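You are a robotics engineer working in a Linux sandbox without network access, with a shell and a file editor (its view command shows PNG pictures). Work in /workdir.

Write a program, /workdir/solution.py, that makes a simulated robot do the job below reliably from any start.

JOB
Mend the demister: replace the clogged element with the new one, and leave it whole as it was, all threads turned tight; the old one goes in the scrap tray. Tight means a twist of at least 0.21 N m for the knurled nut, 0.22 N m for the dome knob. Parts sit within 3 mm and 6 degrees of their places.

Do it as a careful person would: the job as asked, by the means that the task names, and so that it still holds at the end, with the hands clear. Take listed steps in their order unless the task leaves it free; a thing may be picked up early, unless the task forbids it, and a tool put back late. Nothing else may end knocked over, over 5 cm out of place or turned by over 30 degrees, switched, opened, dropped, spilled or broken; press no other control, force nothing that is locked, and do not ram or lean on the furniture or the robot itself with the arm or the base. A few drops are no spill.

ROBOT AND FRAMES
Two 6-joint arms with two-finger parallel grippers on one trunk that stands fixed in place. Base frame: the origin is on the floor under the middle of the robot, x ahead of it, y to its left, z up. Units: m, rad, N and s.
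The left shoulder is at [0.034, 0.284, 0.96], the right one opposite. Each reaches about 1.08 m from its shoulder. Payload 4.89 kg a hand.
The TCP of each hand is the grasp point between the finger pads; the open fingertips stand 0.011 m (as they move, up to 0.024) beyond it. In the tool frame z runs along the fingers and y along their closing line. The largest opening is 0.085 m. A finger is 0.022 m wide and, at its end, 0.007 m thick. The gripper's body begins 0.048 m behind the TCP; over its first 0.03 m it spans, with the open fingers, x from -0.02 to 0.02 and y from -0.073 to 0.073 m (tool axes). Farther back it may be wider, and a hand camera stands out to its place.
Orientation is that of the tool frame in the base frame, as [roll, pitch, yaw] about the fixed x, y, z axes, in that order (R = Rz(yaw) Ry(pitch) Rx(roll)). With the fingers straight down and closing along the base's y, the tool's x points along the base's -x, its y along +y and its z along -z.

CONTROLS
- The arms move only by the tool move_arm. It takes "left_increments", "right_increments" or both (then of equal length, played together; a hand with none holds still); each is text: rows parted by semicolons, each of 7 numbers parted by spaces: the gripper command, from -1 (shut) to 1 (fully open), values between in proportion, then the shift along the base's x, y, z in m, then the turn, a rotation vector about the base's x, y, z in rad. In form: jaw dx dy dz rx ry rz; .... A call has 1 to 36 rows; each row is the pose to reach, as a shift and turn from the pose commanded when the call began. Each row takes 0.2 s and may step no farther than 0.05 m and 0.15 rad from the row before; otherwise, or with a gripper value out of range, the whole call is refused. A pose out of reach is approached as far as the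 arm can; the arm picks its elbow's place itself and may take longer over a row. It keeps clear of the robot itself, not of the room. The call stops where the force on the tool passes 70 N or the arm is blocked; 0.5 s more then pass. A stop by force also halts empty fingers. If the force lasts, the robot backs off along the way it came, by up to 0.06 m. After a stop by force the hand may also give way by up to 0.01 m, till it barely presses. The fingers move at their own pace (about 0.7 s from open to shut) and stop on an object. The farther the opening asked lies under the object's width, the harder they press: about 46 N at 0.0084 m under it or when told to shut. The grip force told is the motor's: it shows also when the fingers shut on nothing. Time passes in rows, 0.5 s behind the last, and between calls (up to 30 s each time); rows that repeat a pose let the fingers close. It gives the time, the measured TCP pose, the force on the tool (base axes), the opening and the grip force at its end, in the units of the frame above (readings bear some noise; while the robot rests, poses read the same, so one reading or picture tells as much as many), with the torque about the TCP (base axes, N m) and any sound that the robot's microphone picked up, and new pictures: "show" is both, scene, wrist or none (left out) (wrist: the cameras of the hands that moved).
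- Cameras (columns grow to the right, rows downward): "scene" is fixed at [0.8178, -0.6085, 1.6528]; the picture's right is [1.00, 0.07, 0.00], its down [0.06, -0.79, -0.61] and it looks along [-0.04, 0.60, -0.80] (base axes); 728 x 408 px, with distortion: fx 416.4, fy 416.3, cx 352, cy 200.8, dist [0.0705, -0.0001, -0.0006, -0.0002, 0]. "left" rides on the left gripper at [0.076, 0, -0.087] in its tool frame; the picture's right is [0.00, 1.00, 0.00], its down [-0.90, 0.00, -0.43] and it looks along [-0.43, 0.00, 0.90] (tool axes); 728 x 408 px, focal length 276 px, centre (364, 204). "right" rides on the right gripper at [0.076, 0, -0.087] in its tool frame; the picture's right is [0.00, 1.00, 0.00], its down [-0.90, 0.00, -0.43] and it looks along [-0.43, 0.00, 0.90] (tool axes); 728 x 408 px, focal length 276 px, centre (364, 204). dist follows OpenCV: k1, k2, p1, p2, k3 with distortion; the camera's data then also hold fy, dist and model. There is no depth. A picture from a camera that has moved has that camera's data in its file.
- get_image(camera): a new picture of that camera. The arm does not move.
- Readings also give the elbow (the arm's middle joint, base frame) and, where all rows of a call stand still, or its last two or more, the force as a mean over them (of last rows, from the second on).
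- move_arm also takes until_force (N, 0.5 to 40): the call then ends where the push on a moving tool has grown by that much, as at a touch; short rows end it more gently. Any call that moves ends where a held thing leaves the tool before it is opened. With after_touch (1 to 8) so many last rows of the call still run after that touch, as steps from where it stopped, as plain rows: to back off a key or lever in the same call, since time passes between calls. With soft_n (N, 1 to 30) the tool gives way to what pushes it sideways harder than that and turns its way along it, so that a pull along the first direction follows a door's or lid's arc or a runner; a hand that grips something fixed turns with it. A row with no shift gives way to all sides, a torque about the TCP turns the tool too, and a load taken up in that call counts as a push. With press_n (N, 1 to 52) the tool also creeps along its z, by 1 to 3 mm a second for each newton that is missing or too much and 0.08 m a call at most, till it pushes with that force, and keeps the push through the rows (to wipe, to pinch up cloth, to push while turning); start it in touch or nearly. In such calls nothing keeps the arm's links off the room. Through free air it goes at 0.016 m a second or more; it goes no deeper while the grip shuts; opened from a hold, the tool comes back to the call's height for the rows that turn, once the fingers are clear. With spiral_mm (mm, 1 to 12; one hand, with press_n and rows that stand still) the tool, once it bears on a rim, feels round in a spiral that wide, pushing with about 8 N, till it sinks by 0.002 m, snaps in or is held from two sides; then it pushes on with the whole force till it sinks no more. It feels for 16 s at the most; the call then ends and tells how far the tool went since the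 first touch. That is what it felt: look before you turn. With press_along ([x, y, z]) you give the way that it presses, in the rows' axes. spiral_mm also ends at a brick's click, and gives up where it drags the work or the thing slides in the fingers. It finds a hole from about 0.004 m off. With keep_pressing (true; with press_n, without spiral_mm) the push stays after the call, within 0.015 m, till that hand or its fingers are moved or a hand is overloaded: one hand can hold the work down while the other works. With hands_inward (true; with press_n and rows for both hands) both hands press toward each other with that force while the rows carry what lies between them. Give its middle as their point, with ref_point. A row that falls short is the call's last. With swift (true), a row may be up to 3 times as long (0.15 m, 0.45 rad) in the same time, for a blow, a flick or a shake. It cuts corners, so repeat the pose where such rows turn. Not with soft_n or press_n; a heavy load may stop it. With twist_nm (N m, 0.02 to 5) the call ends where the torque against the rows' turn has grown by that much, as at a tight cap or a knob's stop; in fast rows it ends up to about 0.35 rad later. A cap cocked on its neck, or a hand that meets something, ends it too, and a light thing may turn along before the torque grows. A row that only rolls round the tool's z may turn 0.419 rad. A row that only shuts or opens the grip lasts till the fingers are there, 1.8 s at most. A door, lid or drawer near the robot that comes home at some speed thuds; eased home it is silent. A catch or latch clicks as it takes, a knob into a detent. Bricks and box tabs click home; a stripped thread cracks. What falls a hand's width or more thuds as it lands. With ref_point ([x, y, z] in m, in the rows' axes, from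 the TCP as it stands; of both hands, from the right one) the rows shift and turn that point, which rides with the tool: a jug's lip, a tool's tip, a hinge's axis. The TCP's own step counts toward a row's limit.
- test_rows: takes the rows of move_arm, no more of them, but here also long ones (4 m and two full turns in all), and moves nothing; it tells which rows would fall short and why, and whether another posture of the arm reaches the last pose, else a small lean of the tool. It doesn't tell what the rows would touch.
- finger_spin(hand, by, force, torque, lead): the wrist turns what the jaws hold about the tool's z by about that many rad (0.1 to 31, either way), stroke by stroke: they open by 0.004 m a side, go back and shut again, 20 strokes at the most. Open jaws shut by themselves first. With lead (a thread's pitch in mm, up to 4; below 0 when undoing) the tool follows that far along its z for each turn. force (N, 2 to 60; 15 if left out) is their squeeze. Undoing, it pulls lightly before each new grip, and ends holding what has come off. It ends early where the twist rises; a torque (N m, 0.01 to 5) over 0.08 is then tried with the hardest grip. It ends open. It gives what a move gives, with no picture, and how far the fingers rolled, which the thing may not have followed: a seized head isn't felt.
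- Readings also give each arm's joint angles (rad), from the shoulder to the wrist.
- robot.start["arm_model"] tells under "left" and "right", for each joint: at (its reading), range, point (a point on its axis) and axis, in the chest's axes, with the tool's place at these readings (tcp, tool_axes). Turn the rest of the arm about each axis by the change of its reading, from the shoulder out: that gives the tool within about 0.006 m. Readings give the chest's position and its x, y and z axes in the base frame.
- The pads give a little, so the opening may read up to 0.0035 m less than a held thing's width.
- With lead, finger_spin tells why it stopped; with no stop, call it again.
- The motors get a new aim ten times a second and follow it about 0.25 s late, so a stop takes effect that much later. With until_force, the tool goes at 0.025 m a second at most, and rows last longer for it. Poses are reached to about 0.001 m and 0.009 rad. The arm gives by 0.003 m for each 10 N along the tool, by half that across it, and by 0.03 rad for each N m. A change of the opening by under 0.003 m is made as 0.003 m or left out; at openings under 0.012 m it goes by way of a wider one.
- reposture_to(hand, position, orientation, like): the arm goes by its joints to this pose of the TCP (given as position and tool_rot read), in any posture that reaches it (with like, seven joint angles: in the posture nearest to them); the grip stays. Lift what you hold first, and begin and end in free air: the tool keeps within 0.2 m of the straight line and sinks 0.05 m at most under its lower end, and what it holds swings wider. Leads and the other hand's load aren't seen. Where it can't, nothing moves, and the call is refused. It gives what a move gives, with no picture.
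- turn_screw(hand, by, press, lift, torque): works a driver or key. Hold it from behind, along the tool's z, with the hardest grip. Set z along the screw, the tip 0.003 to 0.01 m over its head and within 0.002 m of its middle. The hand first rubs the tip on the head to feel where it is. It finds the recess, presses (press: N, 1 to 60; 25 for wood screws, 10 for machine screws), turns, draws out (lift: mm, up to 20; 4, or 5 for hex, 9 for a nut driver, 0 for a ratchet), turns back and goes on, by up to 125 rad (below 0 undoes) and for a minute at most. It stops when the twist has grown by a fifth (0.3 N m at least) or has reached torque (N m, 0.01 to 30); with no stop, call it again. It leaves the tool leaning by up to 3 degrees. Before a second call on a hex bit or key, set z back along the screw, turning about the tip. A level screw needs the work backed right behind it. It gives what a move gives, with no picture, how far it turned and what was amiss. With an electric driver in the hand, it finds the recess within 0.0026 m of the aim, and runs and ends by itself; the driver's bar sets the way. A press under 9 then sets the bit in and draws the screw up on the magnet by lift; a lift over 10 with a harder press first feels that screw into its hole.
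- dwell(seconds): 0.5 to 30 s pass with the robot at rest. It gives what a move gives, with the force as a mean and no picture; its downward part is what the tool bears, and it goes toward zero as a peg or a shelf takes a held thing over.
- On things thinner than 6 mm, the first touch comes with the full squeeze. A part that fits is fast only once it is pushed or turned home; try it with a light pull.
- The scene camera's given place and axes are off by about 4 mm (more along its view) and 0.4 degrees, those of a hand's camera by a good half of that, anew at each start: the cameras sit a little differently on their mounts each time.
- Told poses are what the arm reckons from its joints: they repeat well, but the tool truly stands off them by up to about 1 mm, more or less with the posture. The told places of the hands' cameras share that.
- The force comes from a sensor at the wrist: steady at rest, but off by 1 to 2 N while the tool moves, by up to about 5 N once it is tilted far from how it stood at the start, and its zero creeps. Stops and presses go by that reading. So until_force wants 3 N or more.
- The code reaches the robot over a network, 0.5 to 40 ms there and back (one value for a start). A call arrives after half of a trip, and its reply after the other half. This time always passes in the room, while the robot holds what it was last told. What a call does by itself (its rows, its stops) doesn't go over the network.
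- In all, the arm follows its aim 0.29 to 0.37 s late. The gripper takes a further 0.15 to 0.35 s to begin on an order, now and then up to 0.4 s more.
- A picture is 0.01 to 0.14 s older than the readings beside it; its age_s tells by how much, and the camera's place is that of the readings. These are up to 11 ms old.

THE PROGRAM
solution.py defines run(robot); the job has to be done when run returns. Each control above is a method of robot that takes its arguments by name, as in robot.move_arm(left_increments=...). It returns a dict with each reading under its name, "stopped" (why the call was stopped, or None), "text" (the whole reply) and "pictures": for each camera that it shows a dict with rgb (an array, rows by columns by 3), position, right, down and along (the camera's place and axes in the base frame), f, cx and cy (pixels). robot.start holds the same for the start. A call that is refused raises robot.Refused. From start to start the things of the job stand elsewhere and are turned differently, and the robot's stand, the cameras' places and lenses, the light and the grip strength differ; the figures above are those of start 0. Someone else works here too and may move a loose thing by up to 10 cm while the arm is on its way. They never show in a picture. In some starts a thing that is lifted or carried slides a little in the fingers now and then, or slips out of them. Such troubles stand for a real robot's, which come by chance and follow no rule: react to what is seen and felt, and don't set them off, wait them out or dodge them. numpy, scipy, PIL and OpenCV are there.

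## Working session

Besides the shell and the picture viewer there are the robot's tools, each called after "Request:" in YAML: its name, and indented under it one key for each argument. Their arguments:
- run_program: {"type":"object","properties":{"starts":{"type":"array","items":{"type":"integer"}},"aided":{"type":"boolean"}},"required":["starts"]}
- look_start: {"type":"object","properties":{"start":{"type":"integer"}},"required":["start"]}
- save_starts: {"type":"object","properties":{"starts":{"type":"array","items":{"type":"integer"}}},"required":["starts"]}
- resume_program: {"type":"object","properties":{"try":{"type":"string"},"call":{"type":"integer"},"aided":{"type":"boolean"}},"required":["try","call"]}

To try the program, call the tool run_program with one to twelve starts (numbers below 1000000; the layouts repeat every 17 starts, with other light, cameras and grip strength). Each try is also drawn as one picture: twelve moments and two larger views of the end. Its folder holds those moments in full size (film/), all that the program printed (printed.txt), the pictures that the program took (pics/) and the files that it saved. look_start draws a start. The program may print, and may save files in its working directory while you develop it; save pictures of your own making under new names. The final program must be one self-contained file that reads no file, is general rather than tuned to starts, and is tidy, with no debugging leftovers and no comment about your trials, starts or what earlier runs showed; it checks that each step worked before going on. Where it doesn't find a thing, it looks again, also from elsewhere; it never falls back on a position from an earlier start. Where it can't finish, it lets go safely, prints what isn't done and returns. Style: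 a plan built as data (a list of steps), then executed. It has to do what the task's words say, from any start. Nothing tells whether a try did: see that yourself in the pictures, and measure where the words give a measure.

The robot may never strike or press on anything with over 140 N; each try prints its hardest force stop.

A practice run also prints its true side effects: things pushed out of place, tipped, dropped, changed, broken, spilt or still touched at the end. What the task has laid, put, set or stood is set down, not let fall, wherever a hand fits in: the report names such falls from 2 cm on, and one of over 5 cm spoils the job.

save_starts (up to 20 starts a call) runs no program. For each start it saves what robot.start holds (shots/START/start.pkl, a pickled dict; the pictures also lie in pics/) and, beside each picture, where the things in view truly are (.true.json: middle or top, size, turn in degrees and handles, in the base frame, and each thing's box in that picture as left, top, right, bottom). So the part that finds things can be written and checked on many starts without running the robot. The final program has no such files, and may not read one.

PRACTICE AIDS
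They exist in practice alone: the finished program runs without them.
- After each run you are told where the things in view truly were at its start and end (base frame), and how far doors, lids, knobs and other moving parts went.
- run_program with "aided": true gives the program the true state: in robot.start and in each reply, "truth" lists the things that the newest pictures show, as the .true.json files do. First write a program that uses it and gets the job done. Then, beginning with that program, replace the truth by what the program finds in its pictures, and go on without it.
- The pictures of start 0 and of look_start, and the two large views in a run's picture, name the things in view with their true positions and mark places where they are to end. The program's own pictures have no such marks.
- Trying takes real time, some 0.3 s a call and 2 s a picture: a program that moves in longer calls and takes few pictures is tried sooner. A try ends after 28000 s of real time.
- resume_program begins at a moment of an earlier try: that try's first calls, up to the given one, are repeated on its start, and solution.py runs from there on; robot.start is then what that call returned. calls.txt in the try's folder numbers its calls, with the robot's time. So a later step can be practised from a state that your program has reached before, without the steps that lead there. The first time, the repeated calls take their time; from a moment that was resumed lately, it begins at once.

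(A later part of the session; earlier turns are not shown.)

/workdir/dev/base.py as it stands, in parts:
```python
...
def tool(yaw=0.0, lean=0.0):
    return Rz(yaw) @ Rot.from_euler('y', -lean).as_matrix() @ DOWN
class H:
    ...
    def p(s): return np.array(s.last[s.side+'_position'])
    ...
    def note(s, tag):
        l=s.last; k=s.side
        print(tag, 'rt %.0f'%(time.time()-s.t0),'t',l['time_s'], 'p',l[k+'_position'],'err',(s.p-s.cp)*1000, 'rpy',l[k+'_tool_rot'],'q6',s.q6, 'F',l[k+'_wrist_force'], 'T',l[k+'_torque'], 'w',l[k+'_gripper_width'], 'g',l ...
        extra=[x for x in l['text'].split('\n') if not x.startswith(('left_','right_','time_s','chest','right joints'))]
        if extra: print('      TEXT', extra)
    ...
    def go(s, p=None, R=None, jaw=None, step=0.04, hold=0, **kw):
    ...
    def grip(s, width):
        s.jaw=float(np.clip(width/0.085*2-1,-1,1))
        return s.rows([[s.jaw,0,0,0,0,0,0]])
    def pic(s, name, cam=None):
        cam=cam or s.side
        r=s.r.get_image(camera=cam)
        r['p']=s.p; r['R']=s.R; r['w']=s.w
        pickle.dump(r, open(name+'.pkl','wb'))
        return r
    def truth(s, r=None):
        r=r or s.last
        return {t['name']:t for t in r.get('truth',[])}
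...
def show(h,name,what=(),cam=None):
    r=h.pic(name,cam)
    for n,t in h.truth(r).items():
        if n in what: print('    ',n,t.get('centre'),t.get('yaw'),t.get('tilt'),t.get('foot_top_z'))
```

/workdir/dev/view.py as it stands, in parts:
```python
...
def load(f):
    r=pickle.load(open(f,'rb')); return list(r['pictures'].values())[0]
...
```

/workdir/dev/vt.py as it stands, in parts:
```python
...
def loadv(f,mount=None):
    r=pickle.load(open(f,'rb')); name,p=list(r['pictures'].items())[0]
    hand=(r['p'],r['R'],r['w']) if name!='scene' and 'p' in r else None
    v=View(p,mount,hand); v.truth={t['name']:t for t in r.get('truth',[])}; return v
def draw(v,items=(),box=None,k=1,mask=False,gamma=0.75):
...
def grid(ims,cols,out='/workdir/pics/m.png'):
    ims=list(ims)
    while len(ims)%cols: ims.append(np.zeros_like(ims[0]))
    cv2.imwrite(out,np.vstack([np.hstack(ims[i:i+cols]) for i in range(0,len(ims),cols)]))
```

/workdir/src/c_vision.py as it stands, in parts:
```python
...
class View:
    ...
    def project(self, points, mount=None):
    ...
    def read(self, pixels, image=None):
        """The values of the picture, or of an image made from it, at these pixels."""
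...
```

View /workdir/pics/m.png

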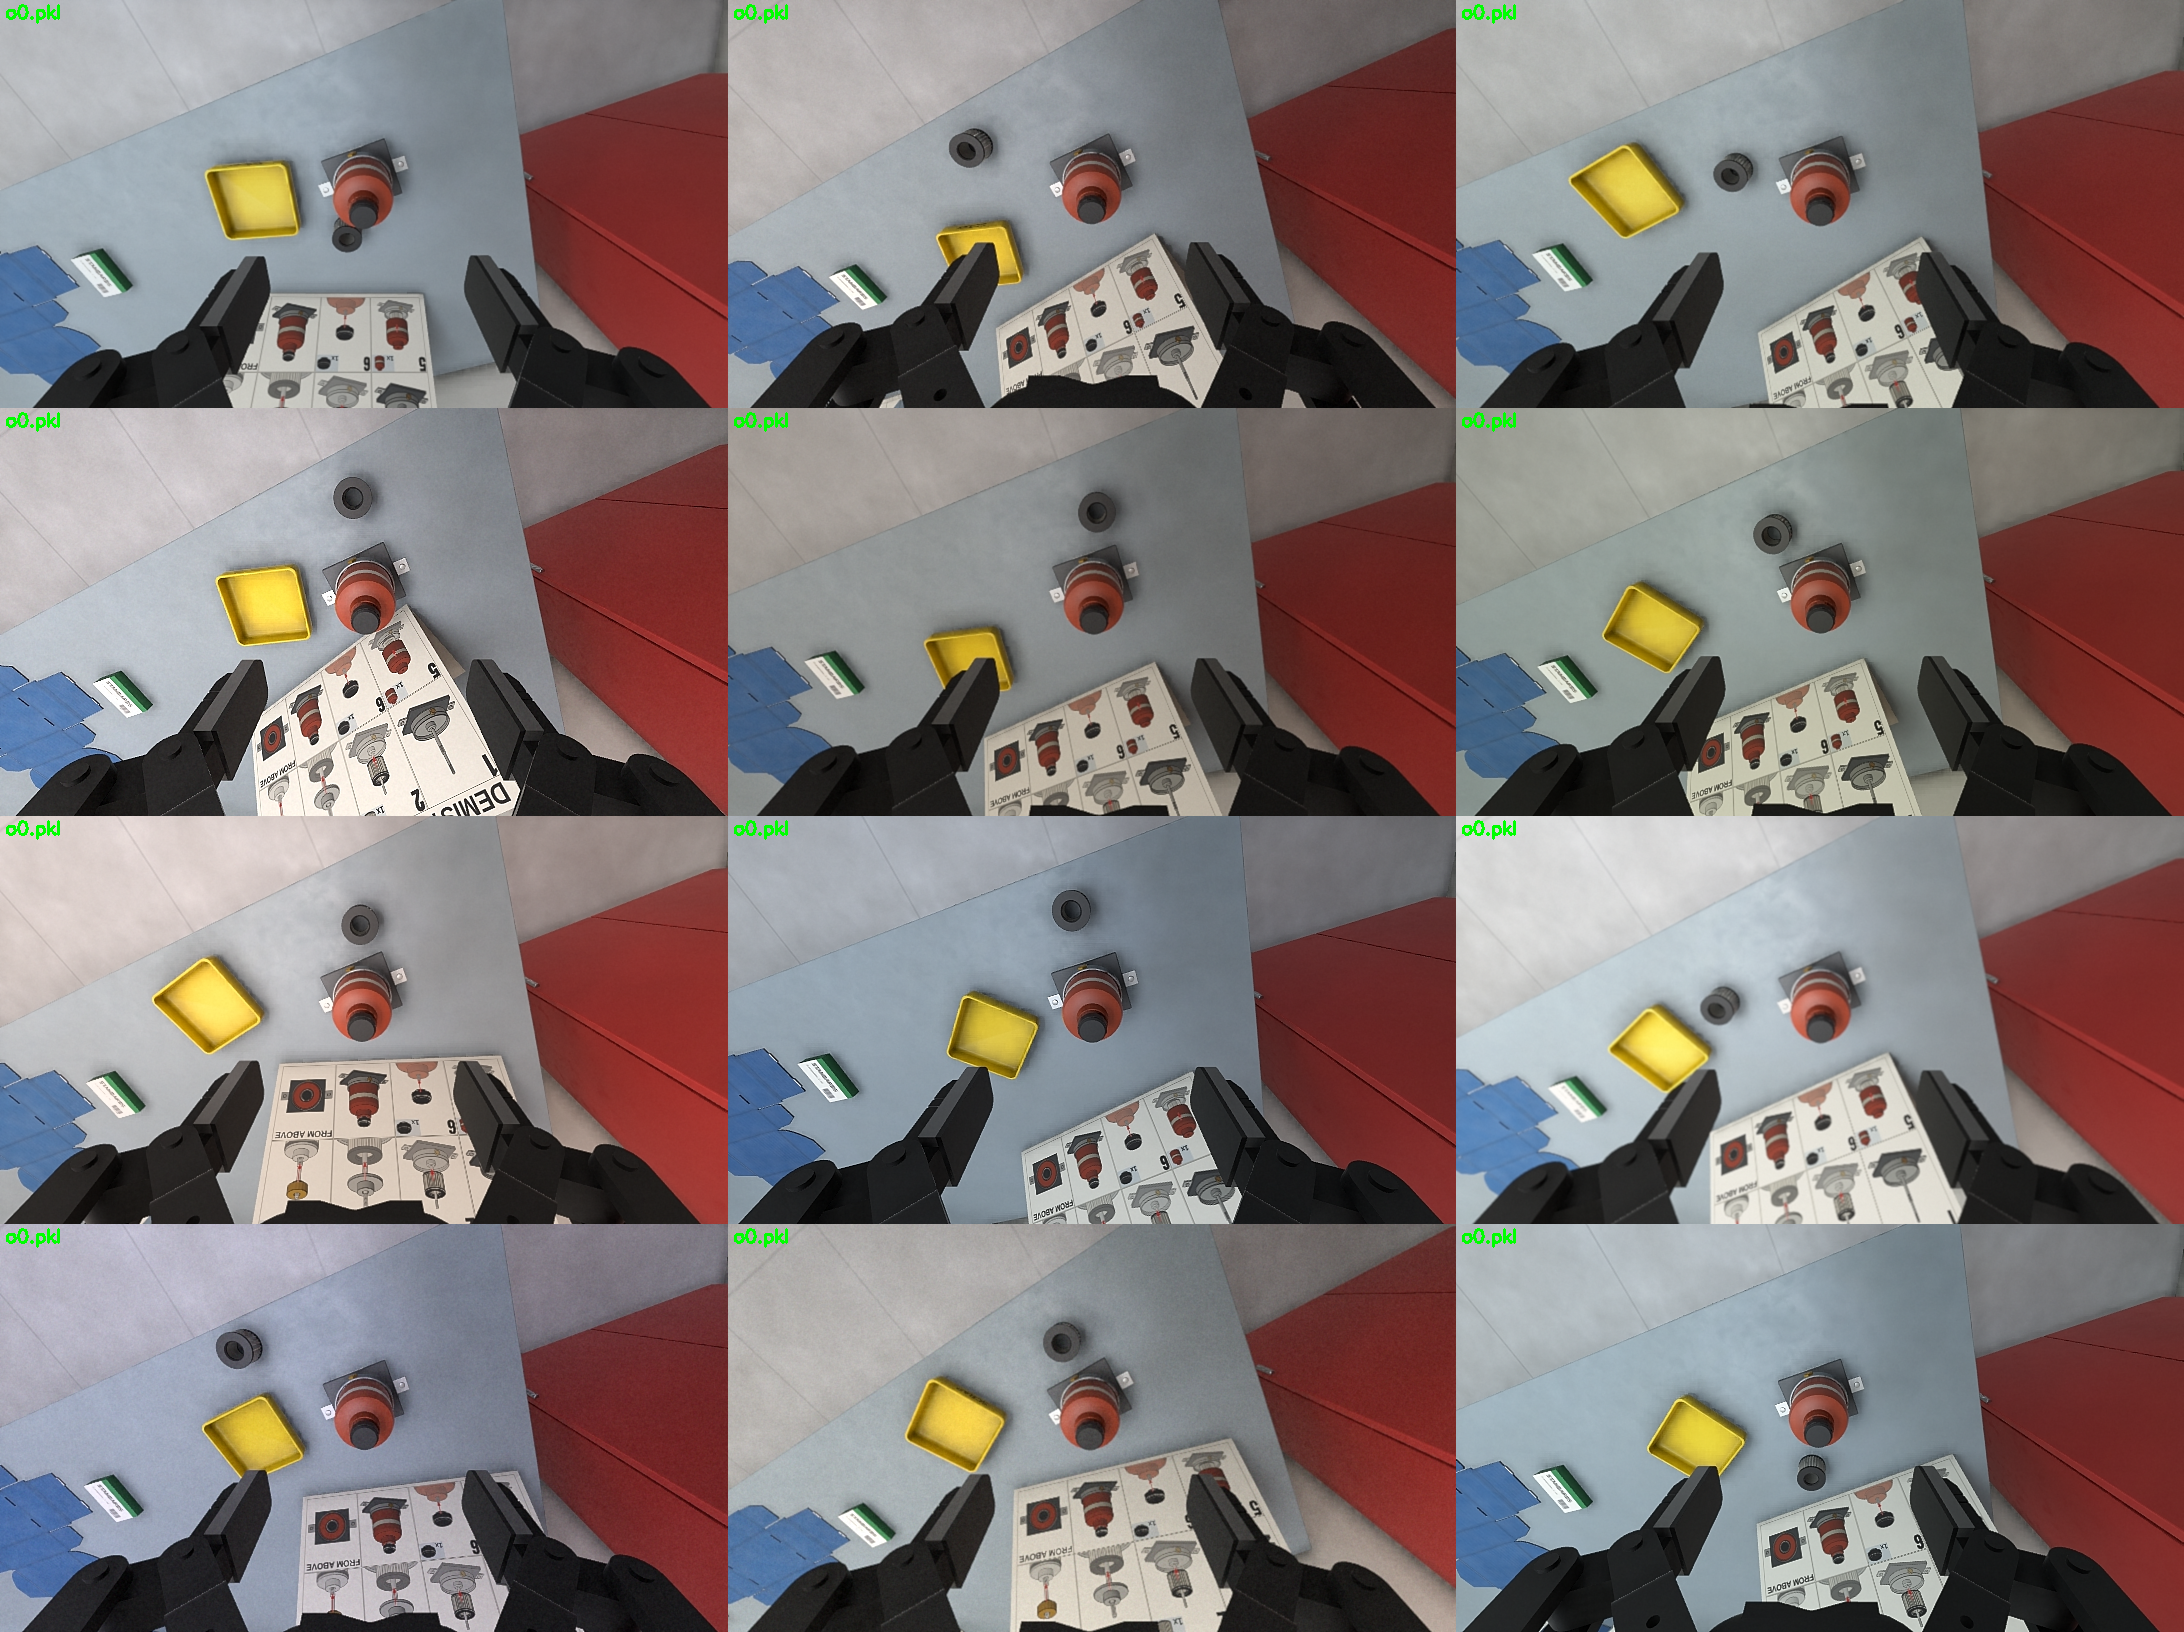

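```bash
cd /workdir; cat dev/e3.py; cat runs/005_start2/calls.txt | cut -c1-170 | tail -50; tail -30 runs/005_start2/printed.txt | cut -c1-260
```

```text
def run(robot):
    h=H(robot); L=H(robot,'left')
    T=h.truth(robot.start)
    D=np.array(T['dome knob']['centre'][:2])
    b=np.array([0.06,0.42]); d=L.p[:2]-b; d=d/np.linalg.norm(d)
    L.go([*(b+0.37*d),1.2]); L.note('left')
    d=D-[0.06,-0.42]; phi=np.arctan2(d[1],d[0]); u=d/np.linalg.norm(d); v=np.array([-u[1],u[0]])
    h.go([*(D-0.08*u),1.10],tool(phi),hold=1); h.note('o0'); h.pic('o0'); h.pic('s0','scene')
    h.go([*(D-0.03*u+0.05*v),1.08],tool(phi+1.3),hold=1); h.note('o1'); h.pic('o1')
    h.go([*(D+0.0*u-0.15*v),1.08],tool(phi-1.2),hold=1); h.note('o2'); h.pic('o2')
    h.go([*D,0.93],tool(phi-2.2),hold=2); h.note('k0'); h.pic('k0')
    h.roll(-2.1,hold=1); h.note('k1'); h.pic('k1')
    h.roll(-2.1,hold=1); h.note('k2'); h.pic('k2')
    h.go([*(D-0.04*u),0.93],tool(phi+np.pi-0.4,-0.6),hold=2); h.note('k3'); h.pic('k3')
    h.go([*(D-0.04*u),0.95],tool(phi+1.0,0),hold=0)
    h.go([*(D-0.04*u),0.92],tool(phi,0.65),hold=2); h.note('k4'); h.pic('k4')
96 385.5 s move_arm
97 386.9 s move_arm
98 388.4 s move_arm
99 389.6 s move_arm
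100 389.6 s get_image
101 390.9 s move_arm
102 391.0 s get_image
103 392.6 s move_arm
104 394.5 s move_arm
105 394.5 s get_image
106 396.8 s move_arm
107 396.9 s get_image
108 398.9 s move_arm
109 400.8 s move_arm
110 402.6 s move_arm
111 402.7 s get_image
112 405.2 s move_arm
113 405.2 s get_image
114 405.2 s get_image
115 406.7 s move_arm
116 408.2 s move_arm
117 409.9 s move_arm
118 411.1 s move_arm
119 411.2 s get_image
120 412.4 s move_arm
121 412.5 s get_image
122 414.1 s move_arm
123 415.8 s move_arm
124 415.9 s get_image
125 418.1 s move_arm
126 418.2 s get_image
127 420.4 s move_arm
128 422.9 s move_arm
129 424.2 s move_arm
130 424.2 s get_image
131 424.3 s get_image
132 425.5 s move_arm
133 425.6 s get_image
134 428.5 s move_arm
135 428.5 s get_image
136 428.6 s get_image
137 430.6 s move_arm
138 430.7 s get_image
139 431.8 s move_arm
140 431.9 s get_image
141 433.2 s move_arm
142 433.2 s get_image
143 434.2 s move_arm
144 434.3 s get_image
145 434.3 s get_image
     knurled nut [0.763, -0.085, 0.913] 118.0 0 [0.905, 0.92]
     knurled nut [0.764, -0.085, 0.913] -41.0 0 [0.905, 0.92]
low rt 201 t 386.9 p [0.6601, 0.0397, 0.775] err [ 0.1 -0.3  0. ] rpy [-3.141, 0.005, 3.141] q6 0.475 F [0.2, 0.2, 0.3] T [-0.05, 0.03, 0.01] w 0.028 g 35.0
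touch rt 203 t 388.4 p [0.6602, 0.0402, 0.7674] err [0. 0. 0.] rpy [-3.14, 0.003, 3.141] q6 0.476 F [0.9, 0.4, 1.3] T [-0.08, 0.15, -0.01] w 0.028 g 34.6
      TEXT ["stopped in row 4 (right hand): the force on the tool changed by as much as was asked; the commanded pose now lies on the row's line, as far along as the tool got"]
     knurled nut [0.661, 0.04, 0.747] -74.0 0 [0.74, 0.755]
     knurled nut [0.661, 0.04, 0.747] -74.0 0 [0.74, 0.755]
at plate rt 219 t 400.8 p [0.7638, -0.0848, 0.8406] err [ 0.1  0.  -0.4] rpy [-3.14, 0.0, 3.136] q6 0.278 F [0.6, 0.0, 0.6] T [-0.02, 0.08, 0.0] w 0.0424 g 0.1
grip rt 222 t 402.6 p [0.7639, -0.0848, 0.8408] err [ 0.2  0.  -0.2] rpy [-3.14, 0.0, 3.136] q6 0.278 F [0.6, 0.1, 0.7] T [-0.03, 0.09, 0.0] w 0.024 g 34.9
     clamp plate [0.764, -0.085, 0.819] -45.0 0 [0.812, 0.826]
plate off rt 228 t 405.2 p [0.7634, -0.0847, 0.9259] err [-0.3  0.1 -0.1] rpy [-3.14, 0.0, 3.136] q6 0.278 F [0.8, 0.6, 0.1] T [-0.1, 0.13, -0.02] w 0.024 g 34.2
     clamp plate [0.763, -0.085, 0.904] -45.0 0 [0.897, 0.911]
low rt 234 t 408.2 p [0.7402, 0.0604, 0.7801] err [0.2 0.4 0.1] rpy [-3.14, 0.0, 3.136] q6 0.459 F [0.6, 0.5, 0.2] T [-0.07, 0.09, -0.01] w 0.024 g 34.5
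touch rt 237 t 409.9 p [0.7402, 0.0601, 0.7688] err [0. 0. 0.] rpy [-3.14, 0.0, 3.136] q6 0.459 F [0.4, 0.4, 1.5] T [-0.08, 0.08, 0.0] w 0.024 g 34.7
      TEXT ["stopped in row 6 (right hand): the force on the tool changed by as much as was asked; the commanded pose now lies on the row's line, as far along as the tool got"]
     clamp plate [0.74, 0.06, 0.747] -45.0 0 [0.74, 0.754]
     clamp plate [0.74, 0.06, 0.747] -45.0 0 [0.74, 0.754]
flipped rt 253 t 422.9 p [0.7134, -0.0845, 0.9499] err [-0.3  0.3 -0.1] rpy [3.14, 0.002, 0.009] q6 -2.859 F [0.4, 0.2, 0.3] T [-0.04, 0.07, -0.01] w 0.0848 g 0.1
leaning rt 254 t 424.2 p [0.7134, -0.0956, 0.9178] err [-0.3 14.2 37.8] rpy [-3.107, -0.274, 0.187] q6 -3.06 F [1.6, 0.9, 0.2] T [-0.15, 0.21, -0.02] w 0.0848 g 0.1
      TEXT ['right hand out of reach, approached as far as the arm can: row 3 (row 3: joint 6 at its end (1 is at the shoulder); short by 0.004 m and 0.035 rad)']
at element rt 261 t 428.5 p [0.7632, -0.0699, 0.8379] err [-0.5 14.9 37.9] rpy [-3.107, -0.272, 0.187] q6 -3.044 F [1.5, 0.9, -0.1] T [-0.14, 0.2, -0.02] w 0.0848 g 0.0
grip rt 265 t 430.6 p [0.7661, -0.0842, 0.8387] err [ 2.4  0.6 38.7] rpy [-3.14, -0.273, 0.188] q6 -3.054 F [3.9, -35.2, 3.8] T [-0.77, 0.18, 0.03] w 0.0076 g 34.9
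     clogged element [0.764, -0.085, 0.79] -45.0 0 [0.768, 0.812]
lift rt 267 t 431.8 p [0.7661, -0.0842, 0.8387] err [0. 0. 0.] rpy [-3.141, -0.273, 0.19] q6 -3.056 F [3.2, -0.7, 0.9] T [-0.31, 0.22, -0.05] w 0.0076 g 34.6
      TEXT ["stopped in row 2 (right hand): the force on the tool changed by as much as was asked; the commanded pose now lies on the row's line, as far along as the tool got"]
     clogged element [0.764, -0.085, 0.79] -45.0 0 [0.768, 0.812]
lift rt 270 t 433.2 p [0.7653, -0.0841, 0.8432] err [0. 0. 0.] rpy [3.134, -0.262, 0.19] q6 -3.053 F [6.0, 0.8, -6.5] T [0.24, 0.0, 0.03] w 0.0076 g 35.1
      TEXT ['stops so far: 1, the hardest at 70 N', 'stopped in row 4 (right hand): the force on the tool passed its limit at 70 N (the readings are from after the stop); the commanded pose is now the measured one']
     clogged element [0.764, -0.085, 0.79] -45.0 0 [0.768, 0.812]
     clogged element [0.764, -0.085, 0.79] -45.0 0 [0.768, 0.812]
```

```bash
cd /workdir; grep -n "filter dome\|dome knob" runs/005_start2/printed.txt runs/004_start2/printed.txt| tail -8 | cut -c1-200; python - <<'E'
import json,glob
for t in json.load(open(glob.glob('/workdir/shots/2/pics/*scene*.true.json')[0]))['things']: print(t)
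import pickle
for n in ['p8','p9','q0']:
    r=pickle.load(open(f'/workdir/runs/005_start2/{n}.pkl','rb')); print(n,r['p'],r['w'],[(t['name'],t.get('centre')) for t in r['truth']])
E
cat > dev/e4.py <<'E'
def run(robot):
    h=H(robot)
    D=np.array([0.7637,-0.0847]); d=D-[0.06,-0.42]; phi=np.arctan2(d[1],d[0])
    T=h.truth(h.pic('s0','scene'))
    for n,t in T.items(): print(n,t.get('centre',t.get('top')))
    h.note('start')
    h.go([*h.p[:2],0.96],jaw=1.0)
    Re=tool(phi+np.pi-0.45,-0.6)
    h.go([*D,0.96],tool(phi+1.5)); h.go([*D,0.93],Re,hold=1); h.note('over'); h.pic('e0')
    h.grip(0.070)
    h.go([*D,0.83],step=0.03)
    h.go([*D,0.805],step=0.005,until_force=5); h.note('at'); show(h,'e1',['clogged element'])
    h.grip(0.0); h.note('grip'); show(h,'e2',['clogged element'])
    h.go([*D,0.815],step=0.005,until_force=8); h.note('lift')
    h.go([*D,0.93],step=0.03,hold=1); h.note('up'); show(h,'e3',['clogged element'])
    tr=np.array(T['scrap tray']['top'][:2]); d=tr-[0.06,-0.42]; p2=np.arctan2(d[1],d[0])
    h.go([*tr,0.93],tool(p2+np.pi-0.45,-0.6))
    h.go([*tr,0.79],step=0.03,hold=1); h.note('low'); show(h,'e4',['clogged element'])
    h.go([*tr,0.775],step=0.004,until_force=4); h.note('touch')
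    h.grip(0.066); show(h,'e5',['clogged element'])
    h.go([*tr,0.90])
    el=np.array(T['element']['centre'][:2]); d=el-[0.06,-0.42]; p3=np.arctan2(d[1],d[0])
    h.go([*el,0.88],tool(p3+np.pi-0.45,-0.6),jaw=0.75,hold=1); h.note('over el'); show(h,'e6',['element'])
    h.go([*el,0.777],step=0.03,hold=1); h.note('at el'); show(h,'e7',['element'])
    h.grip(0.0); h.note('grip')
    h.go([*el,0.93],hold=1); show(h,'e8',['element'])
    h.go([*D,0.93],Re,hold=1); h.note('over stud'); show(h,'e9',['element'])
    h.go([*D,0.83],step=0.02,hold=1); show(h,'e10',['element'])
    h.go([D[0]+0.005,D[1],0.825]); 
    h.go([D[0]+0.005,D[1],0.80],step=0.004,until_force=4); h.note('touch off 5'); show(h,'e11',['element'])
    h.go([D[0]+0.005,D[1],0.825]); h.go([D[0],D[1]+0.002,0.825]); 
    h.go([D[0],D[1]+0.002,0.80],step=0.004,until_force=4); h.note('touch off 2'); show(h,'e12',['element'])
    h.go([D[0],D[1]+0.002,0.825]); h.go([*D,0.825]); 
    h.go([*D,0.80],step=0.004,until_force=4); h.note('touch'); 
    h.grip(0.066); show(h,'e13',['element'])
    h.go([*D,0.93],step=0.03,hold=1); show(h,'e14',['element'])
    h.go([*D,0.95],tool(phi+1.5)); h.note('end')
E
cat dev/base.py dev/e4.py > solution.py
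```

```text
runs/004_start2/printed.txt:93:     {'name': 'filter dome', 'centre': [0.839, -0.28, 0.79], 'size': [0.084, 0.084, 0.1], 'yaw': -45.0, 'tilt': 0, 'foot_top_z': [0.74, 0.84]}
runs/004_start2/printed.txt:95:     {'name': 'dome knob', 'centre': [0.68, -0.02, 0.75], 'size': [0.036, 0.036, 0.021], 'yaw': -44.0, 'tilt': 0, 'foot_top_z': [0.74, 0.761]}
runs/004_start2/printed.txt:101:     {'name': 'filter dome', 'centre': [0.839, -0.28, 0.79], 'size': [0.084, 0.084, 0.1], 'yaw': -45.0, 'tilt': 0, 'foot_top_z': [0.74, 0.84]}
runs/004_start2/printed.txt:103:     {'name': 'dome knob', 'centre': [0.68, -0.02, 0.75], 'size': [0.036, 0.036, 0.021], 'yaw': -44.0, 'tilt': 0, 'foot_top_z': [0.74, 0.761]}
runs/004_start2/printed.txt:109:     {'name': 'filter dome', 'centre': [0.839, -0.28, 0.79], 'size': [0.084, 0.084, 0.1], 'yaw': -45.0, 'tilt': 0, 'foot_top_z': [0.74, 0.84]}
runs/004_start2/printed.txt:111:     {'name': 'dome knob', 'centre': [0.68, -0.02, 0.75], 'size': [0.036, 0.036, 0.021], 'yaw': -44.0, 'tilt': 0, 'foot_top_z': [0.74, 0.761]}
runs/004_start2/printed.txt:117:     {'name': 'filter dome', 'centre': [0.839, -0.28, 0.79], 'size': [0.084, 0.084, 0.1], 'yaw': -45.0, 'tilt': 0, 'foot_top_z': [0.74, 0.84]}
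runs/004_start2/printed.txt:119:     {'name': 'dome knob', 'centre': [0.68, -0.02, 0.75], 'size': [0.036, 0.036, 0.021], 'yaw': -44.0, 'tilt': 0, 'foot_top_z': [0.74, 0.761]}
{'name': 'element', 'centre': [0.755, -0.217, 0.762], 'size': [0.052, 0.052, 0.044], 'yaw': 129.0, 'tilt': 0, 'foot_top_z': [0.74, 0.784], 'box': [310, 249, 336, 282]}
{'name': 'filter dome', 'centre': [0.764, -0.085, 0.818], 'size': [0.084, 0.084, 0.1], 'yaw': -45.0, 'tilt': 0, 'foot_top_z': [0.768, 0.868], 'box': [351, 198, 391, 247]}
{'name': 'dome knob', 'centre': [0.764, -0.085, 0.878], 'size': [0.036, 0.036, 0.021], 'yaw': -45.0, 'tilt': 0, 'foot_top_z': [0.868, 0.889], 'box': [362, 190, 380, 206]}
{'name': 'scrap tray', 'top': [0.955, -0.123, 0.744], 'size': [0.116, 0.116], 'yaw': -59.0}
{'name': 'fire hose cabinet right door', 'centre': [0.533, 0.526, 1.1], 'handles': [[0.388, 0.613, 1.0]], 'moves': 'turns', 'axis': [0.0, 0.0, 1.0], 'pivot': [0.667, 0.38, 0.0], 'now': 0.0, 'shut_open': [0.0, 100.0], 'box': [433, -10, 501, 171]}
p8 [0.7401 0.0601 0.7687] 0.0448 [('element', [0.755, -0.217, 0.762]), ('clamp plate', [0.74, 0.06, 0.747]), ('filter dome', [0.86, -0.3, 0.79]), ('knurled nut', [0.661, 0.04, 0.747]), ('dome knob', [0.62, -0.031, 0.75]), ('clogged element', [0.764, -0.085, 0.79]), ('scrap tray', None), ('scrap tray', [0.955, -0.123, 0.755]), ('demister leaflet', [1.105, 0.072, 0.873]), ('fire hose cabinet right door', [0.533, 0.526, 1.1])]
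p9 [0.7397 0.0596 0.8186] 0.0448 [('element', [0.755, -0.217, 0.762]), ('clamp plate', [0.74, 0.06, 0.747]), ('filter dome', [0.86, -0.3, 0.79]), ('knurled nut', [0.661, 0.04, 0.747]), ('dome knob', [0.62, -0.031, 0.75]), ('clogged element', [0.764, -0.085, 0.79]), ('scrap tray', None), ('scrap tray', [0.955, -0.123, 0.755]), ('demister leaflet', [1.105, 0.072, 0.873]), ('fire hose cabinet right door', [0.533, 0.526, 1.1])]
q0 [ 0.7641 -0.0848  0.9301] 0.0848 [('element', [0.755, -0.217, 0.762]), ('clamp plate', [0.74, 0.06, 0.747]), ('filter dome', [0.86, -0.3, 0.79]), ('knurled nut', [0.661, 0.04, 0.747]), ('dome knob', [0.62, -0.031, 0.75]), ('clogged element', [0.764, -0.085, 0.79]), ('scrap tray', None), ('scrap tray', [0.955, -0.123, 0.755]), ('demister leaflet', [1.105, 0.072, 0.873]), ('fire hose cabinet right door', [0.533, 0.526, 1.1])]
```

Request:
resume_program:
  try: "005_start2"
  call: 126
  aided: true

```text
start 2: the program crashed; ended at 438 s after 14 calls; force stops 0; side effects: mf spent is still touched; picture: runs/007_start2/film.png
truly, at the start (base frame, m): element middle [0.755, -0.217, 0.762], turned 129.0 degrees; filter dome middle [0.764, -0.085, 0.818], turned -45.0 degrees; dome knob middle [0.764, -0.085, 0.878], turned -45.0 degrees; scrap tray top [0.955, -0.123, 0.744], turned -59.0 degrees; fire hose cabinet right door middle [0.533, 0.526, 1.1], turned to 0.0 degrees (shut 0.0, open 100.0)
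truly, at the end (base frame, m): element middle [0.755, -0.217, 0.762], turned 129.0 degrees; clamp plate middle [0.739, 0.06, 0.747], turned -45.0 degrees; filter dome middle [0.86, -0.3, 0.79], turned -45.0 degrees; knurled nut middle [0.66, 0.04, 0.747], turned -63.0 degrees; dome knob middle [0.62, -0.031, 0.75], turned -44.0 degrees; clogged element middle [0.764, -0.085, 0.915], turned -45.0 degrees; scrap tray top [0.955, -0.123, 0.744], turned -59.0 degrees; scrap tray middle [0.955, -0.123, 0.755], turned -59.0 degrees; demister leaflet middle [1.105, 0.072, 0.873], turned -30.0 degrees; fire hose cabinet right door middle [0.533, 0.526, 1.1], turned to 0.0 degrees (shut 0.0, open 100.0)
truly, parts that move: fire hose cabinet right door turns from 0 (shut) to 100 (open) degrees: 0 at the start, 0 to 0 on the way, 0 at the end; blue mailer left inner wall turns from 90 (shut) to 0 (open) degrees: 0 at the start, 0 to 0 on the way, 0 at the end
element [0.755, -0.217, 0.762]
clamp plate [0.739, 0.06, 0.747]
filter dome [0.86, -0.3, 0.79]
knurled nut [0.66, 0.04, 0.747]
dome knob [0.62, -0.031, 0.75]
clogged element [0.764, -0.085, 0.79]
scrap tray [0.955, -0.123, 0.755]
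fire hose cabinet right door [0.533, 0.526, 1.1]
demister leaflet [1.105, 0.072, 0.873]
start rt 1 t 420.6 p [0.713, -0.0845, 0.8786] err [0. 0. 0.] rpy [-3.14, 0.899, -3.14] q6 0.25 F [3.7, 0.4, 1.3] T [-0.05, 0.45, -0.04] w 0.0848 g 0.1
      TEXT ['taken']
over rt 10 t 428.9 p [0.7644, -0.0852, 0.9312] err [ 0.7 -0.5  1.2] rpy [3.14, -0.6, 0.0] q6 -2.868 F [3.1, 0.6, 0.5] T [-0.1, 0.39, -0.05] w 0.0848 g 0.0
at rt 15 t 433.5 p [0.7643, -0.0852, 0.8053] err [ 0.6 -0.5  0.3] rpy [3.14, -0.6, 0.0] q6 -2.866 F [2.2, 0.2, 0.7] T [-0.04, 0.31, -0.02] w 0.07 g 0.0
     clogged element [0.764, -0.085, 0.79] -45.0 0 [0.768, 0.812]
grip rt 19 t 435.4 p [0.7642, -0.0853, 0.8054] err [ 0.5 -0.6  0.4] rpy [3.14, -0.6, 0.0] q6 -2.866 F [2.5, 0.5, 1.1] T [-0.08, 0.35, -0.05] w 0.05 g 34.6
     clogged element [0.764, -0.085, 0.79] -45.0 0 [0.768, 0.812]
lift rt 22 t 436.5 p [0.7642, -0.0853, 0.8153] err [ 0.5 -0.6  0.3] rpy [3.14, -0.6, 0.0] q6 -2.866 F [2.6, 0.1, 0.3] T [-0.03, 0.35, -0.02] w 0.05 g 34.8
up rt 25 t 438.2 p [0.7641, -0.0851, 0.9303] err [ 0.4 -0.4  0.3] rpy [3.14, -0.6, -0.002] q6 -2.866 F [2.7, 0.3, 0.3] T [-0.05, 0.37, -0.04] w 0.05 g 34.4
     clogged element [0.764, -0.085, 0.915] -45.0 0 [0.893, 0.937]
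Traceback (most recent call last):
  File "solution.py", line 85, in run
    tr=np.array(T['scrap tray']['top'][:2]); d=tr-[0.06,-0.42]; p2=np.arctan2(d[1],d[0])
                ~~~~~~~~~~~~~~~^^^^^^^
KeyError: 'top'
```

```bash
cd /workdir; sed -i "s/tr=np.array(T\['scrap tray'\]\['top'\]\[:2\])/tr=np.array([0.955,-0.123])/" dev/e4.py; cat dev/base.py dev/e4.py > solution.py
```

```text
(no output)
```

Request:
resume_program:
  try: "005_start2"
  call: 126
  aided: true

```text
start 2: the program ran to its end; ended at 473 s after 47 calls; force stops 0; side effects: none; picture: runs/008_start2/film.png
truly, at the start (base frame, m): element middle [0.755, -0.217, 0.762], turned 129.0 degrees; filter dome middle [0.764, -0.085, 0.818], turned -45.0 degrees; dome knob middle [0.764, -0.085, 0.878], turned -45.0 degrees; scrap tray top [0.955, -0.123, 0.744], turned -59.0 degrees; fire hose cabinet right door middle [0.533, 0.526, 1.1], turned to 0.0 degrees (shut 0.0, open 100.0)
truly, at the end (base frame, m): element middle [0.764, -0.085, 0.79], turned 135.0 degrees; clamp plate middle [0.739, 0.06, 0.747], turned -45.0 degrees; filter dome middle [0.86, -0.3, 0.79], turned -45.0 degrees; knurled nut middle [0.66, 0.04, 0.747], turned -63.0 degrees; dome knob middle [0.62, -0.031, 0.75], turned -44.0 degrees; clogged element middle [0.956, -0.124, 0.766], turned -52.0 degrees; scrap tray top [0.955, -0.123, 0.744], turned -59.0 degrees; scrap tray middle [0.955, -0.123, 0.755], turned -59.0 degrees; demister leaflet middle [1.105, 0.072, 0.873], turned -30.0 degrees; fire hose cabinet right door middle [0.533, 0.526, 1.1], turned to 0.0 degrees (shut 0.0, open 100.0)
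truly, parts that move: fire hose cabinet right door turns from 0 (shut) to 100 (open) degrees: 0 at the start, 0 to 0 on the way, 0 at the end
 asked; the commanded pose now lies on the row's line, as far along as the tool got"]
     clogged element [0.956, -0.124, 0.766] -52.0 0 [0.744, 0.788]
over el rt 42 t 448.1 p [0.7547, -0.2169, 0.8803] err [-0.3  0.1  0.3] rpy [3.138, -0.6, -0.166] q6 -2.868 F [3.2, 0.4, 1.0] T [-0.04, 0.44, -0.08] w 0.0744 g 0.1
     element [0.755, -0.217, 0.762] 129.0 0 [0.74, 0.784]
at el rt 45 t 449.8 p [0.7544, -0.2167, 0.777] err [-0.6  0.3  0. ] rpy [3.136, -0.599, -0.166] q6 -2.868 F [2.7, 0.3, 1.2] T [-0.05, 0.39, -0.06] w 0.0744 g 0.0
     element [0.755, -0.217, 0.762] 129.0 0 [0.74, 0.784]
grip rt 48 t 451.9 p [0.7543, -0.2167, 0.7772] err [-0.7  0.3  0.2] rpy [3.136, -0.599, -0.166] q6 -2.868 F [2.7, 0.2, 1.3] T [-0.03, 0.39, -0.06] w 0.0508 g 34.9
     element [0.756, -0.217, 0.915] 129.0 0 [0.893, 0.937]
over stud rt 54 t 455.3 p [0.763, -0.0841, 0.9303] err [-0.7  0.6  0.3] rpy [3.138, -0.602, -0.01] q6 -2.854 F [2.9, 0.0, 0.6] T [-0.03, 0.39, -0.01] w 0.0508 g 34.8
     element [0.764, -0.084, 0.915] 138.0 0 [0.893, 0.937]
     element [0.764, -0.085, 0.815] 138.0 0 [0.792, 0.837]
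touch off 5 rt 63 t 459.8 p [0.7684, -0.0842, 0.8174] err [0. 0. 0.] rpy [3.138, -0.602, -0.01] q6 -2.855 F [2.3, 0.4, 1.7] T [-0.07, 0.37, -0.05] w 0.0508 g 34.6
      TEXT ["stopped in row 5 (right hand): the force on the tool changed by as much as was asked; the commanded pose now lies on the row's line, as far along as the tool got"]
     element [0.769, -0.085, 0.802] 138.0 0 [0.78, 0.824]
touch off 2 rt 69 t 463.2 p [0.7632, -0.083, 0.8134] err [0. 0. 0.] rpy [3.138, -0.602, -0.01] q6 -2.852 F [2.9, -0.8, 1.3] T [0.01, 0.47, 0.03] w 0.0508 g 34.7
      TEXT ["stopped in row 6 (right hand): the force on the tool changed by as much as was asked; the commanded pose now lies on the row's line, as far along as the tool got"]
     element [0.764, -0.083, 0.798] 138.0 0 [0.776, 0.82]
touch rt 75 t 466.6 p [0.764, -0.0849, 0.8131] err [0. 0. 0.] rpy [3.138, -0.602, -0.012] q6 -2.854 F [1.4, 0.8, 1.7] T [-0.06, 0.37, -0.05] w 0.0508 g 34.2
      TEXT ["stopped in row 6 (right hand): the force on the tool changed by as much as was asked; the commanded pose now lies on the row's line, as far along as the tool got"]
     element [0.764, -0.085, 0.79] 135.0 0 [0.768, 0.812]
     element [0.764, -0.085, 0.79] 135.0 0 [0.768, 0.812]
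end rt 83 t 472.5 p [0.7636, -0.0846, 0.9494] err [-0.1  0.1 -0.6] rpy [-3.136, 0.002, -1.2] q6 -1.67 F [0.3, 0.4, 0.4] T [-0.08, 0.05, 0.0] w 0.0664 g 0.1
```

```bash
cd /workdir; python - <<'E'
exec(open('/workdir/dev/vt.py').read())
grid([draw(loadv(f'runs/008_start2/e{i}.pkl'),box=(214,0,514,300),k=2) for i in (0,1,2,3,6,8,9,10,11,12,13,14)],4)
E
```

```text
(no output)
```

View /workdir/pics/m.png

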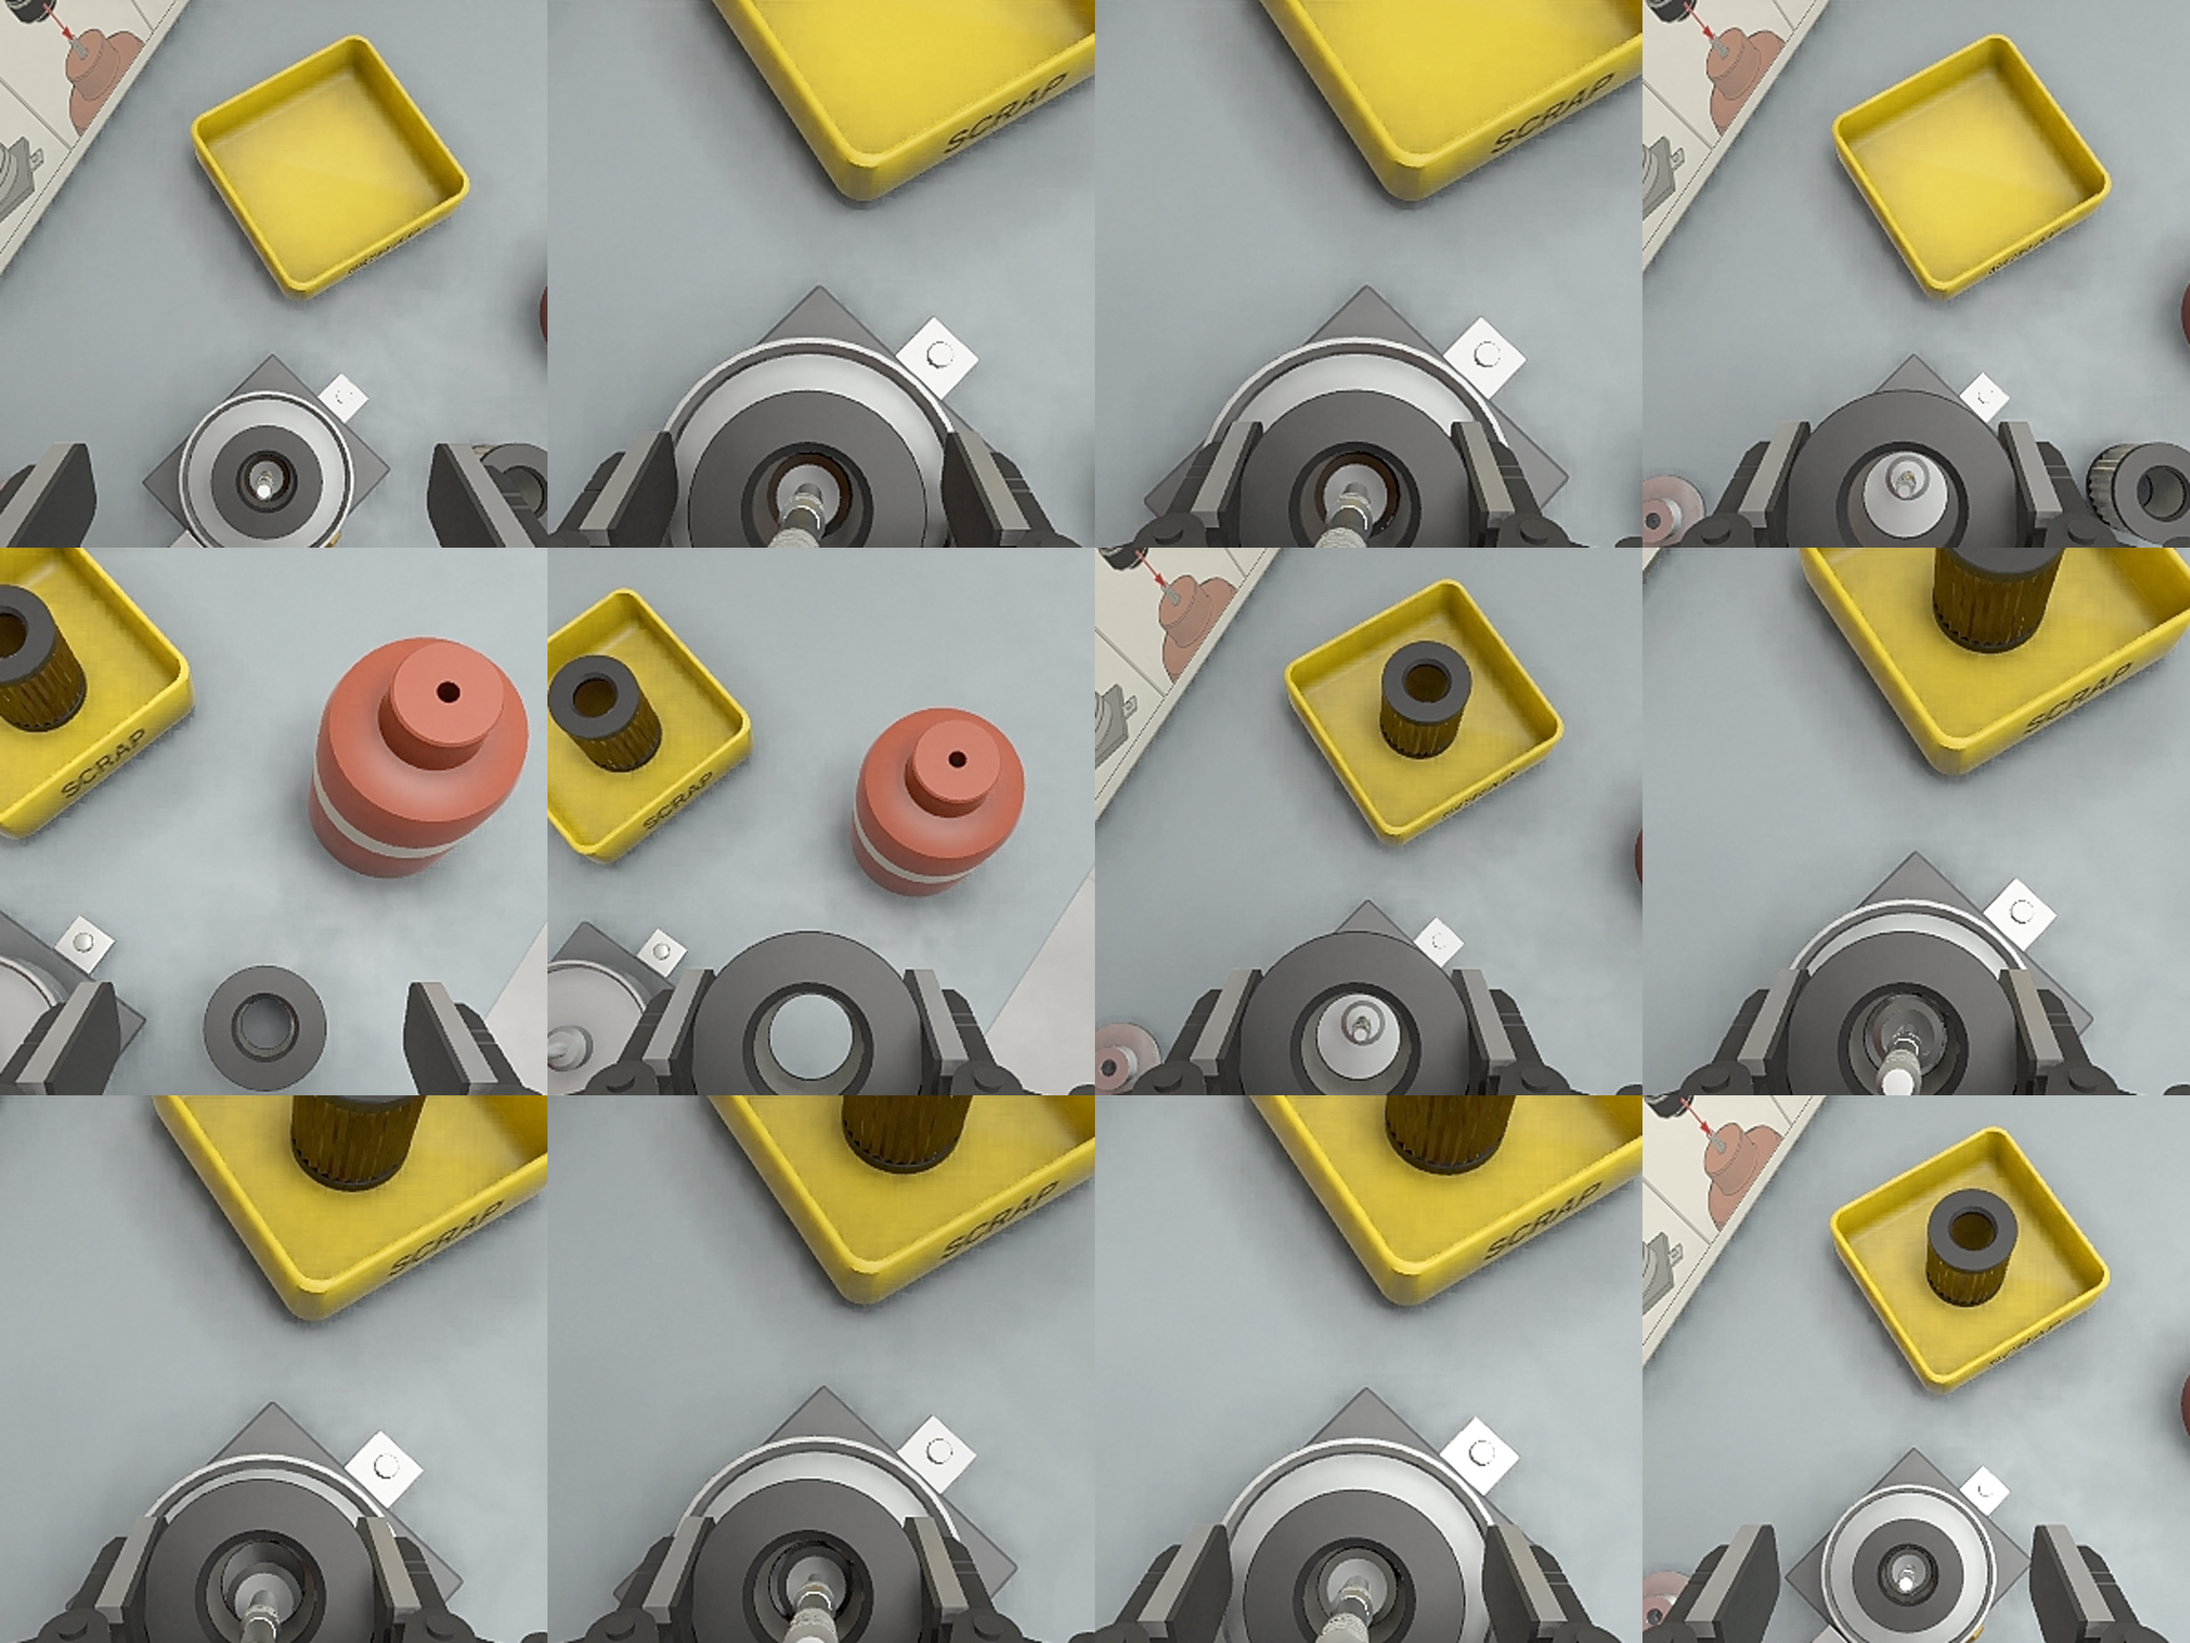

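```bash
cd /workdir; cat runs/008_start2/calls.txt | tail -50 | tr '\n' ';'; cat > dev/e5.py <<'E'
def run(robot):
    h=H(robot)
    D=np.array([0.7637,-0.0847]); d=D-[0.06,-0.42]; phi=np.arctan2(d[1],d[0]); u=d/np.linalg.norm(d)
    h.note('start')
    h.go([*(D-0.02*u),0.95],tool(phi+1.5),jaw=1.0)
    h.go([*(D-0.04*u),0.92],tool(phi,0.3))
    h.go([*(D-0.03*u),0.83],tool(phi,0.9),hold=2); h.pic('b0')
    h.go([*(D-0.02*u),0.86],tool(phi,0.9),hold=2); h.pic('b1')
    h.go([*(D+0.01*u),0.81],tool(phi,0.75),step=0.01,until_force=5,hold=2); h.note('b2'); h.pic('b2')
E
cat dev/base.py dev/e5.py > solution.py
```

```text
124 415.9 s get_image;125 418.1 s move_arm;126 420.6 s get_image;127 420.7 s get_image;128 421.9 s move_arm;129 425.8 s move_arm;130 428.9 s move_arm;131 428.9 s get_image;132 430.4 s move_arm;133 431.8 s move_arm;134 433.5 s move_arm;135 433.5 s get_image;136 435.4 s move_arm;137 435.4 s get_image;138 436.5 s move_arm;139 438.2 s move_arm;140 438.2 s get_image;141 439.9 s move_arm;142 441.8 s move_arm;143 441.8 s get_image;144 443.4 s move_arm;145 444.7 s move_arm;146 444.7 s get_image;147 446.0 s move_arm;148 448.1 s move_arm;149 448.1 s get_image;150 449.8 s move_arm;151 449.8 s get_image;152 451.9 s move_arm;153 453.6 s move_arm;154 453.6 s get_image;155 455.3 s move_arm;156 455.3 s get_image;157 457.4 s move_arm;158 457.4 s get_image;159 458.3 s move_arm;160 459.8 s move_arm;161 459.8 s get_image;162 460.7 s move_arm;163 461.5 s move_arm;164 463.2 s move_arm;165 463.2 s get_image;166 464.1 s move_arm;167 465.0 s move_arm;168 466.6 s move_arm;169 467.9 s move_arm;170 467.9 s get_image;171 469.6 s move_arm;172 469.6 s get_image;173 472.5 s move_arm;
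```

Request:
resume_program:
  try: "008_start2"
  call: 147
  aided: true

```text
start 2: the program ran to its end; ended at 459 s after 8 calls; force stops 0; side effects: none; picture: runs/009_start2/film.png
truly, at the start (base frame, m): element middle [0.755, -0.217, 0.762], turned 129.0 degrees; filter dome middle [0.764, -0.085, 0.818], turned -45.0 degrees; dome knob middle [0.764, -0.085, 0.878], turned -45.0 degrees; scrap tray top [0.955, -0.123, 0.744], turned -59.0 degrees; fire hose cabinet right door middle [0.533, 0.526, 1.1], turned to 0.0 degrees (shut 0.0, open 100.0)
truly, at the end (base frame, m): element middle [0.755, -0.217, 0.762], turned 129.0 degrees; clamp plate middle [0.739, 0.06, 0.747], turned -45.0 degrees; filter dome middle [0.86, -0.3, 0.79], turned -45.0 degrees; knurled nut middle [0.66, 0.04, 0.747], turned -63.0 degrees; dome knob middle [0.62, -0.031, 0.75], turned -44.0 degrees; clogged element middle [0.956, -0.124, 0.766], turned -52.0 degrees; scrap tray top [0.955, -0.123, 0.744], turned -59.0 degrees; scrap tray middle [0.955, -0.123, 0.755], turned -59.0 degrees; demister leaflet middle [1.105, 0.072, 0.873], turned -30.0 degrees; fire hose cabinet right door middle [0.533, 0.526, 1.1], turned to 0.0 degrees (shut 0.0, open 100.0)
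truly, parts that move: fire hose cabinet right door turns from 0 (shut) to 100 (open) degrees: 0 at the start, 0 to 0 on the way, 0 at the end
start rt 0 t 446.0 p [0.9546, -0.123, 0.8997] err [0. 0. 0.] rpy [3.138, -0.6, -0.121] q6 -2.848 F [3.0, 0.3, 0.4] T [-0.07, 0.35, -0.06] w 0.0664 g 0.0
b2 rt 14 t 458.7 p [0.7725, -0.0801, 0.8101] err [-0.2276  0.2985  0.1   ] rpy [3.135, 0.749, -2.703] q6 -0.155 F [3.0, 0.7, 1.8] T [-0.17, 0.44, 0.05] w 0.0852 g 0.0
```

```bash
cd /workdir; python - <<'E'
exec(open('/workdir/dev/vt.py').read())
ims=[]
for i in range(3):
    v=loadv(f'runs/009_start2/b{i}.pkl')
    im=draw(v,box=(264,0,464,408),k=3)
    for z in np.arange(0.76,0.891,0.01):
        p=(v.project(np.array([0.764,-0.085,z]))+0.5-[264,0])*3
        cv2.line(im,(int(p[0])+60,int(p[1])),(int(p[0])+80,int(p[1])),(0,255,0)); cv2.putText(im,'%.2f'%z,(int(p[0])+82,int(p[1])+4),0,0.4,(0,255,0))
    ims.append(im)
grid(ims,3)
E
```

```text
(no output)
```

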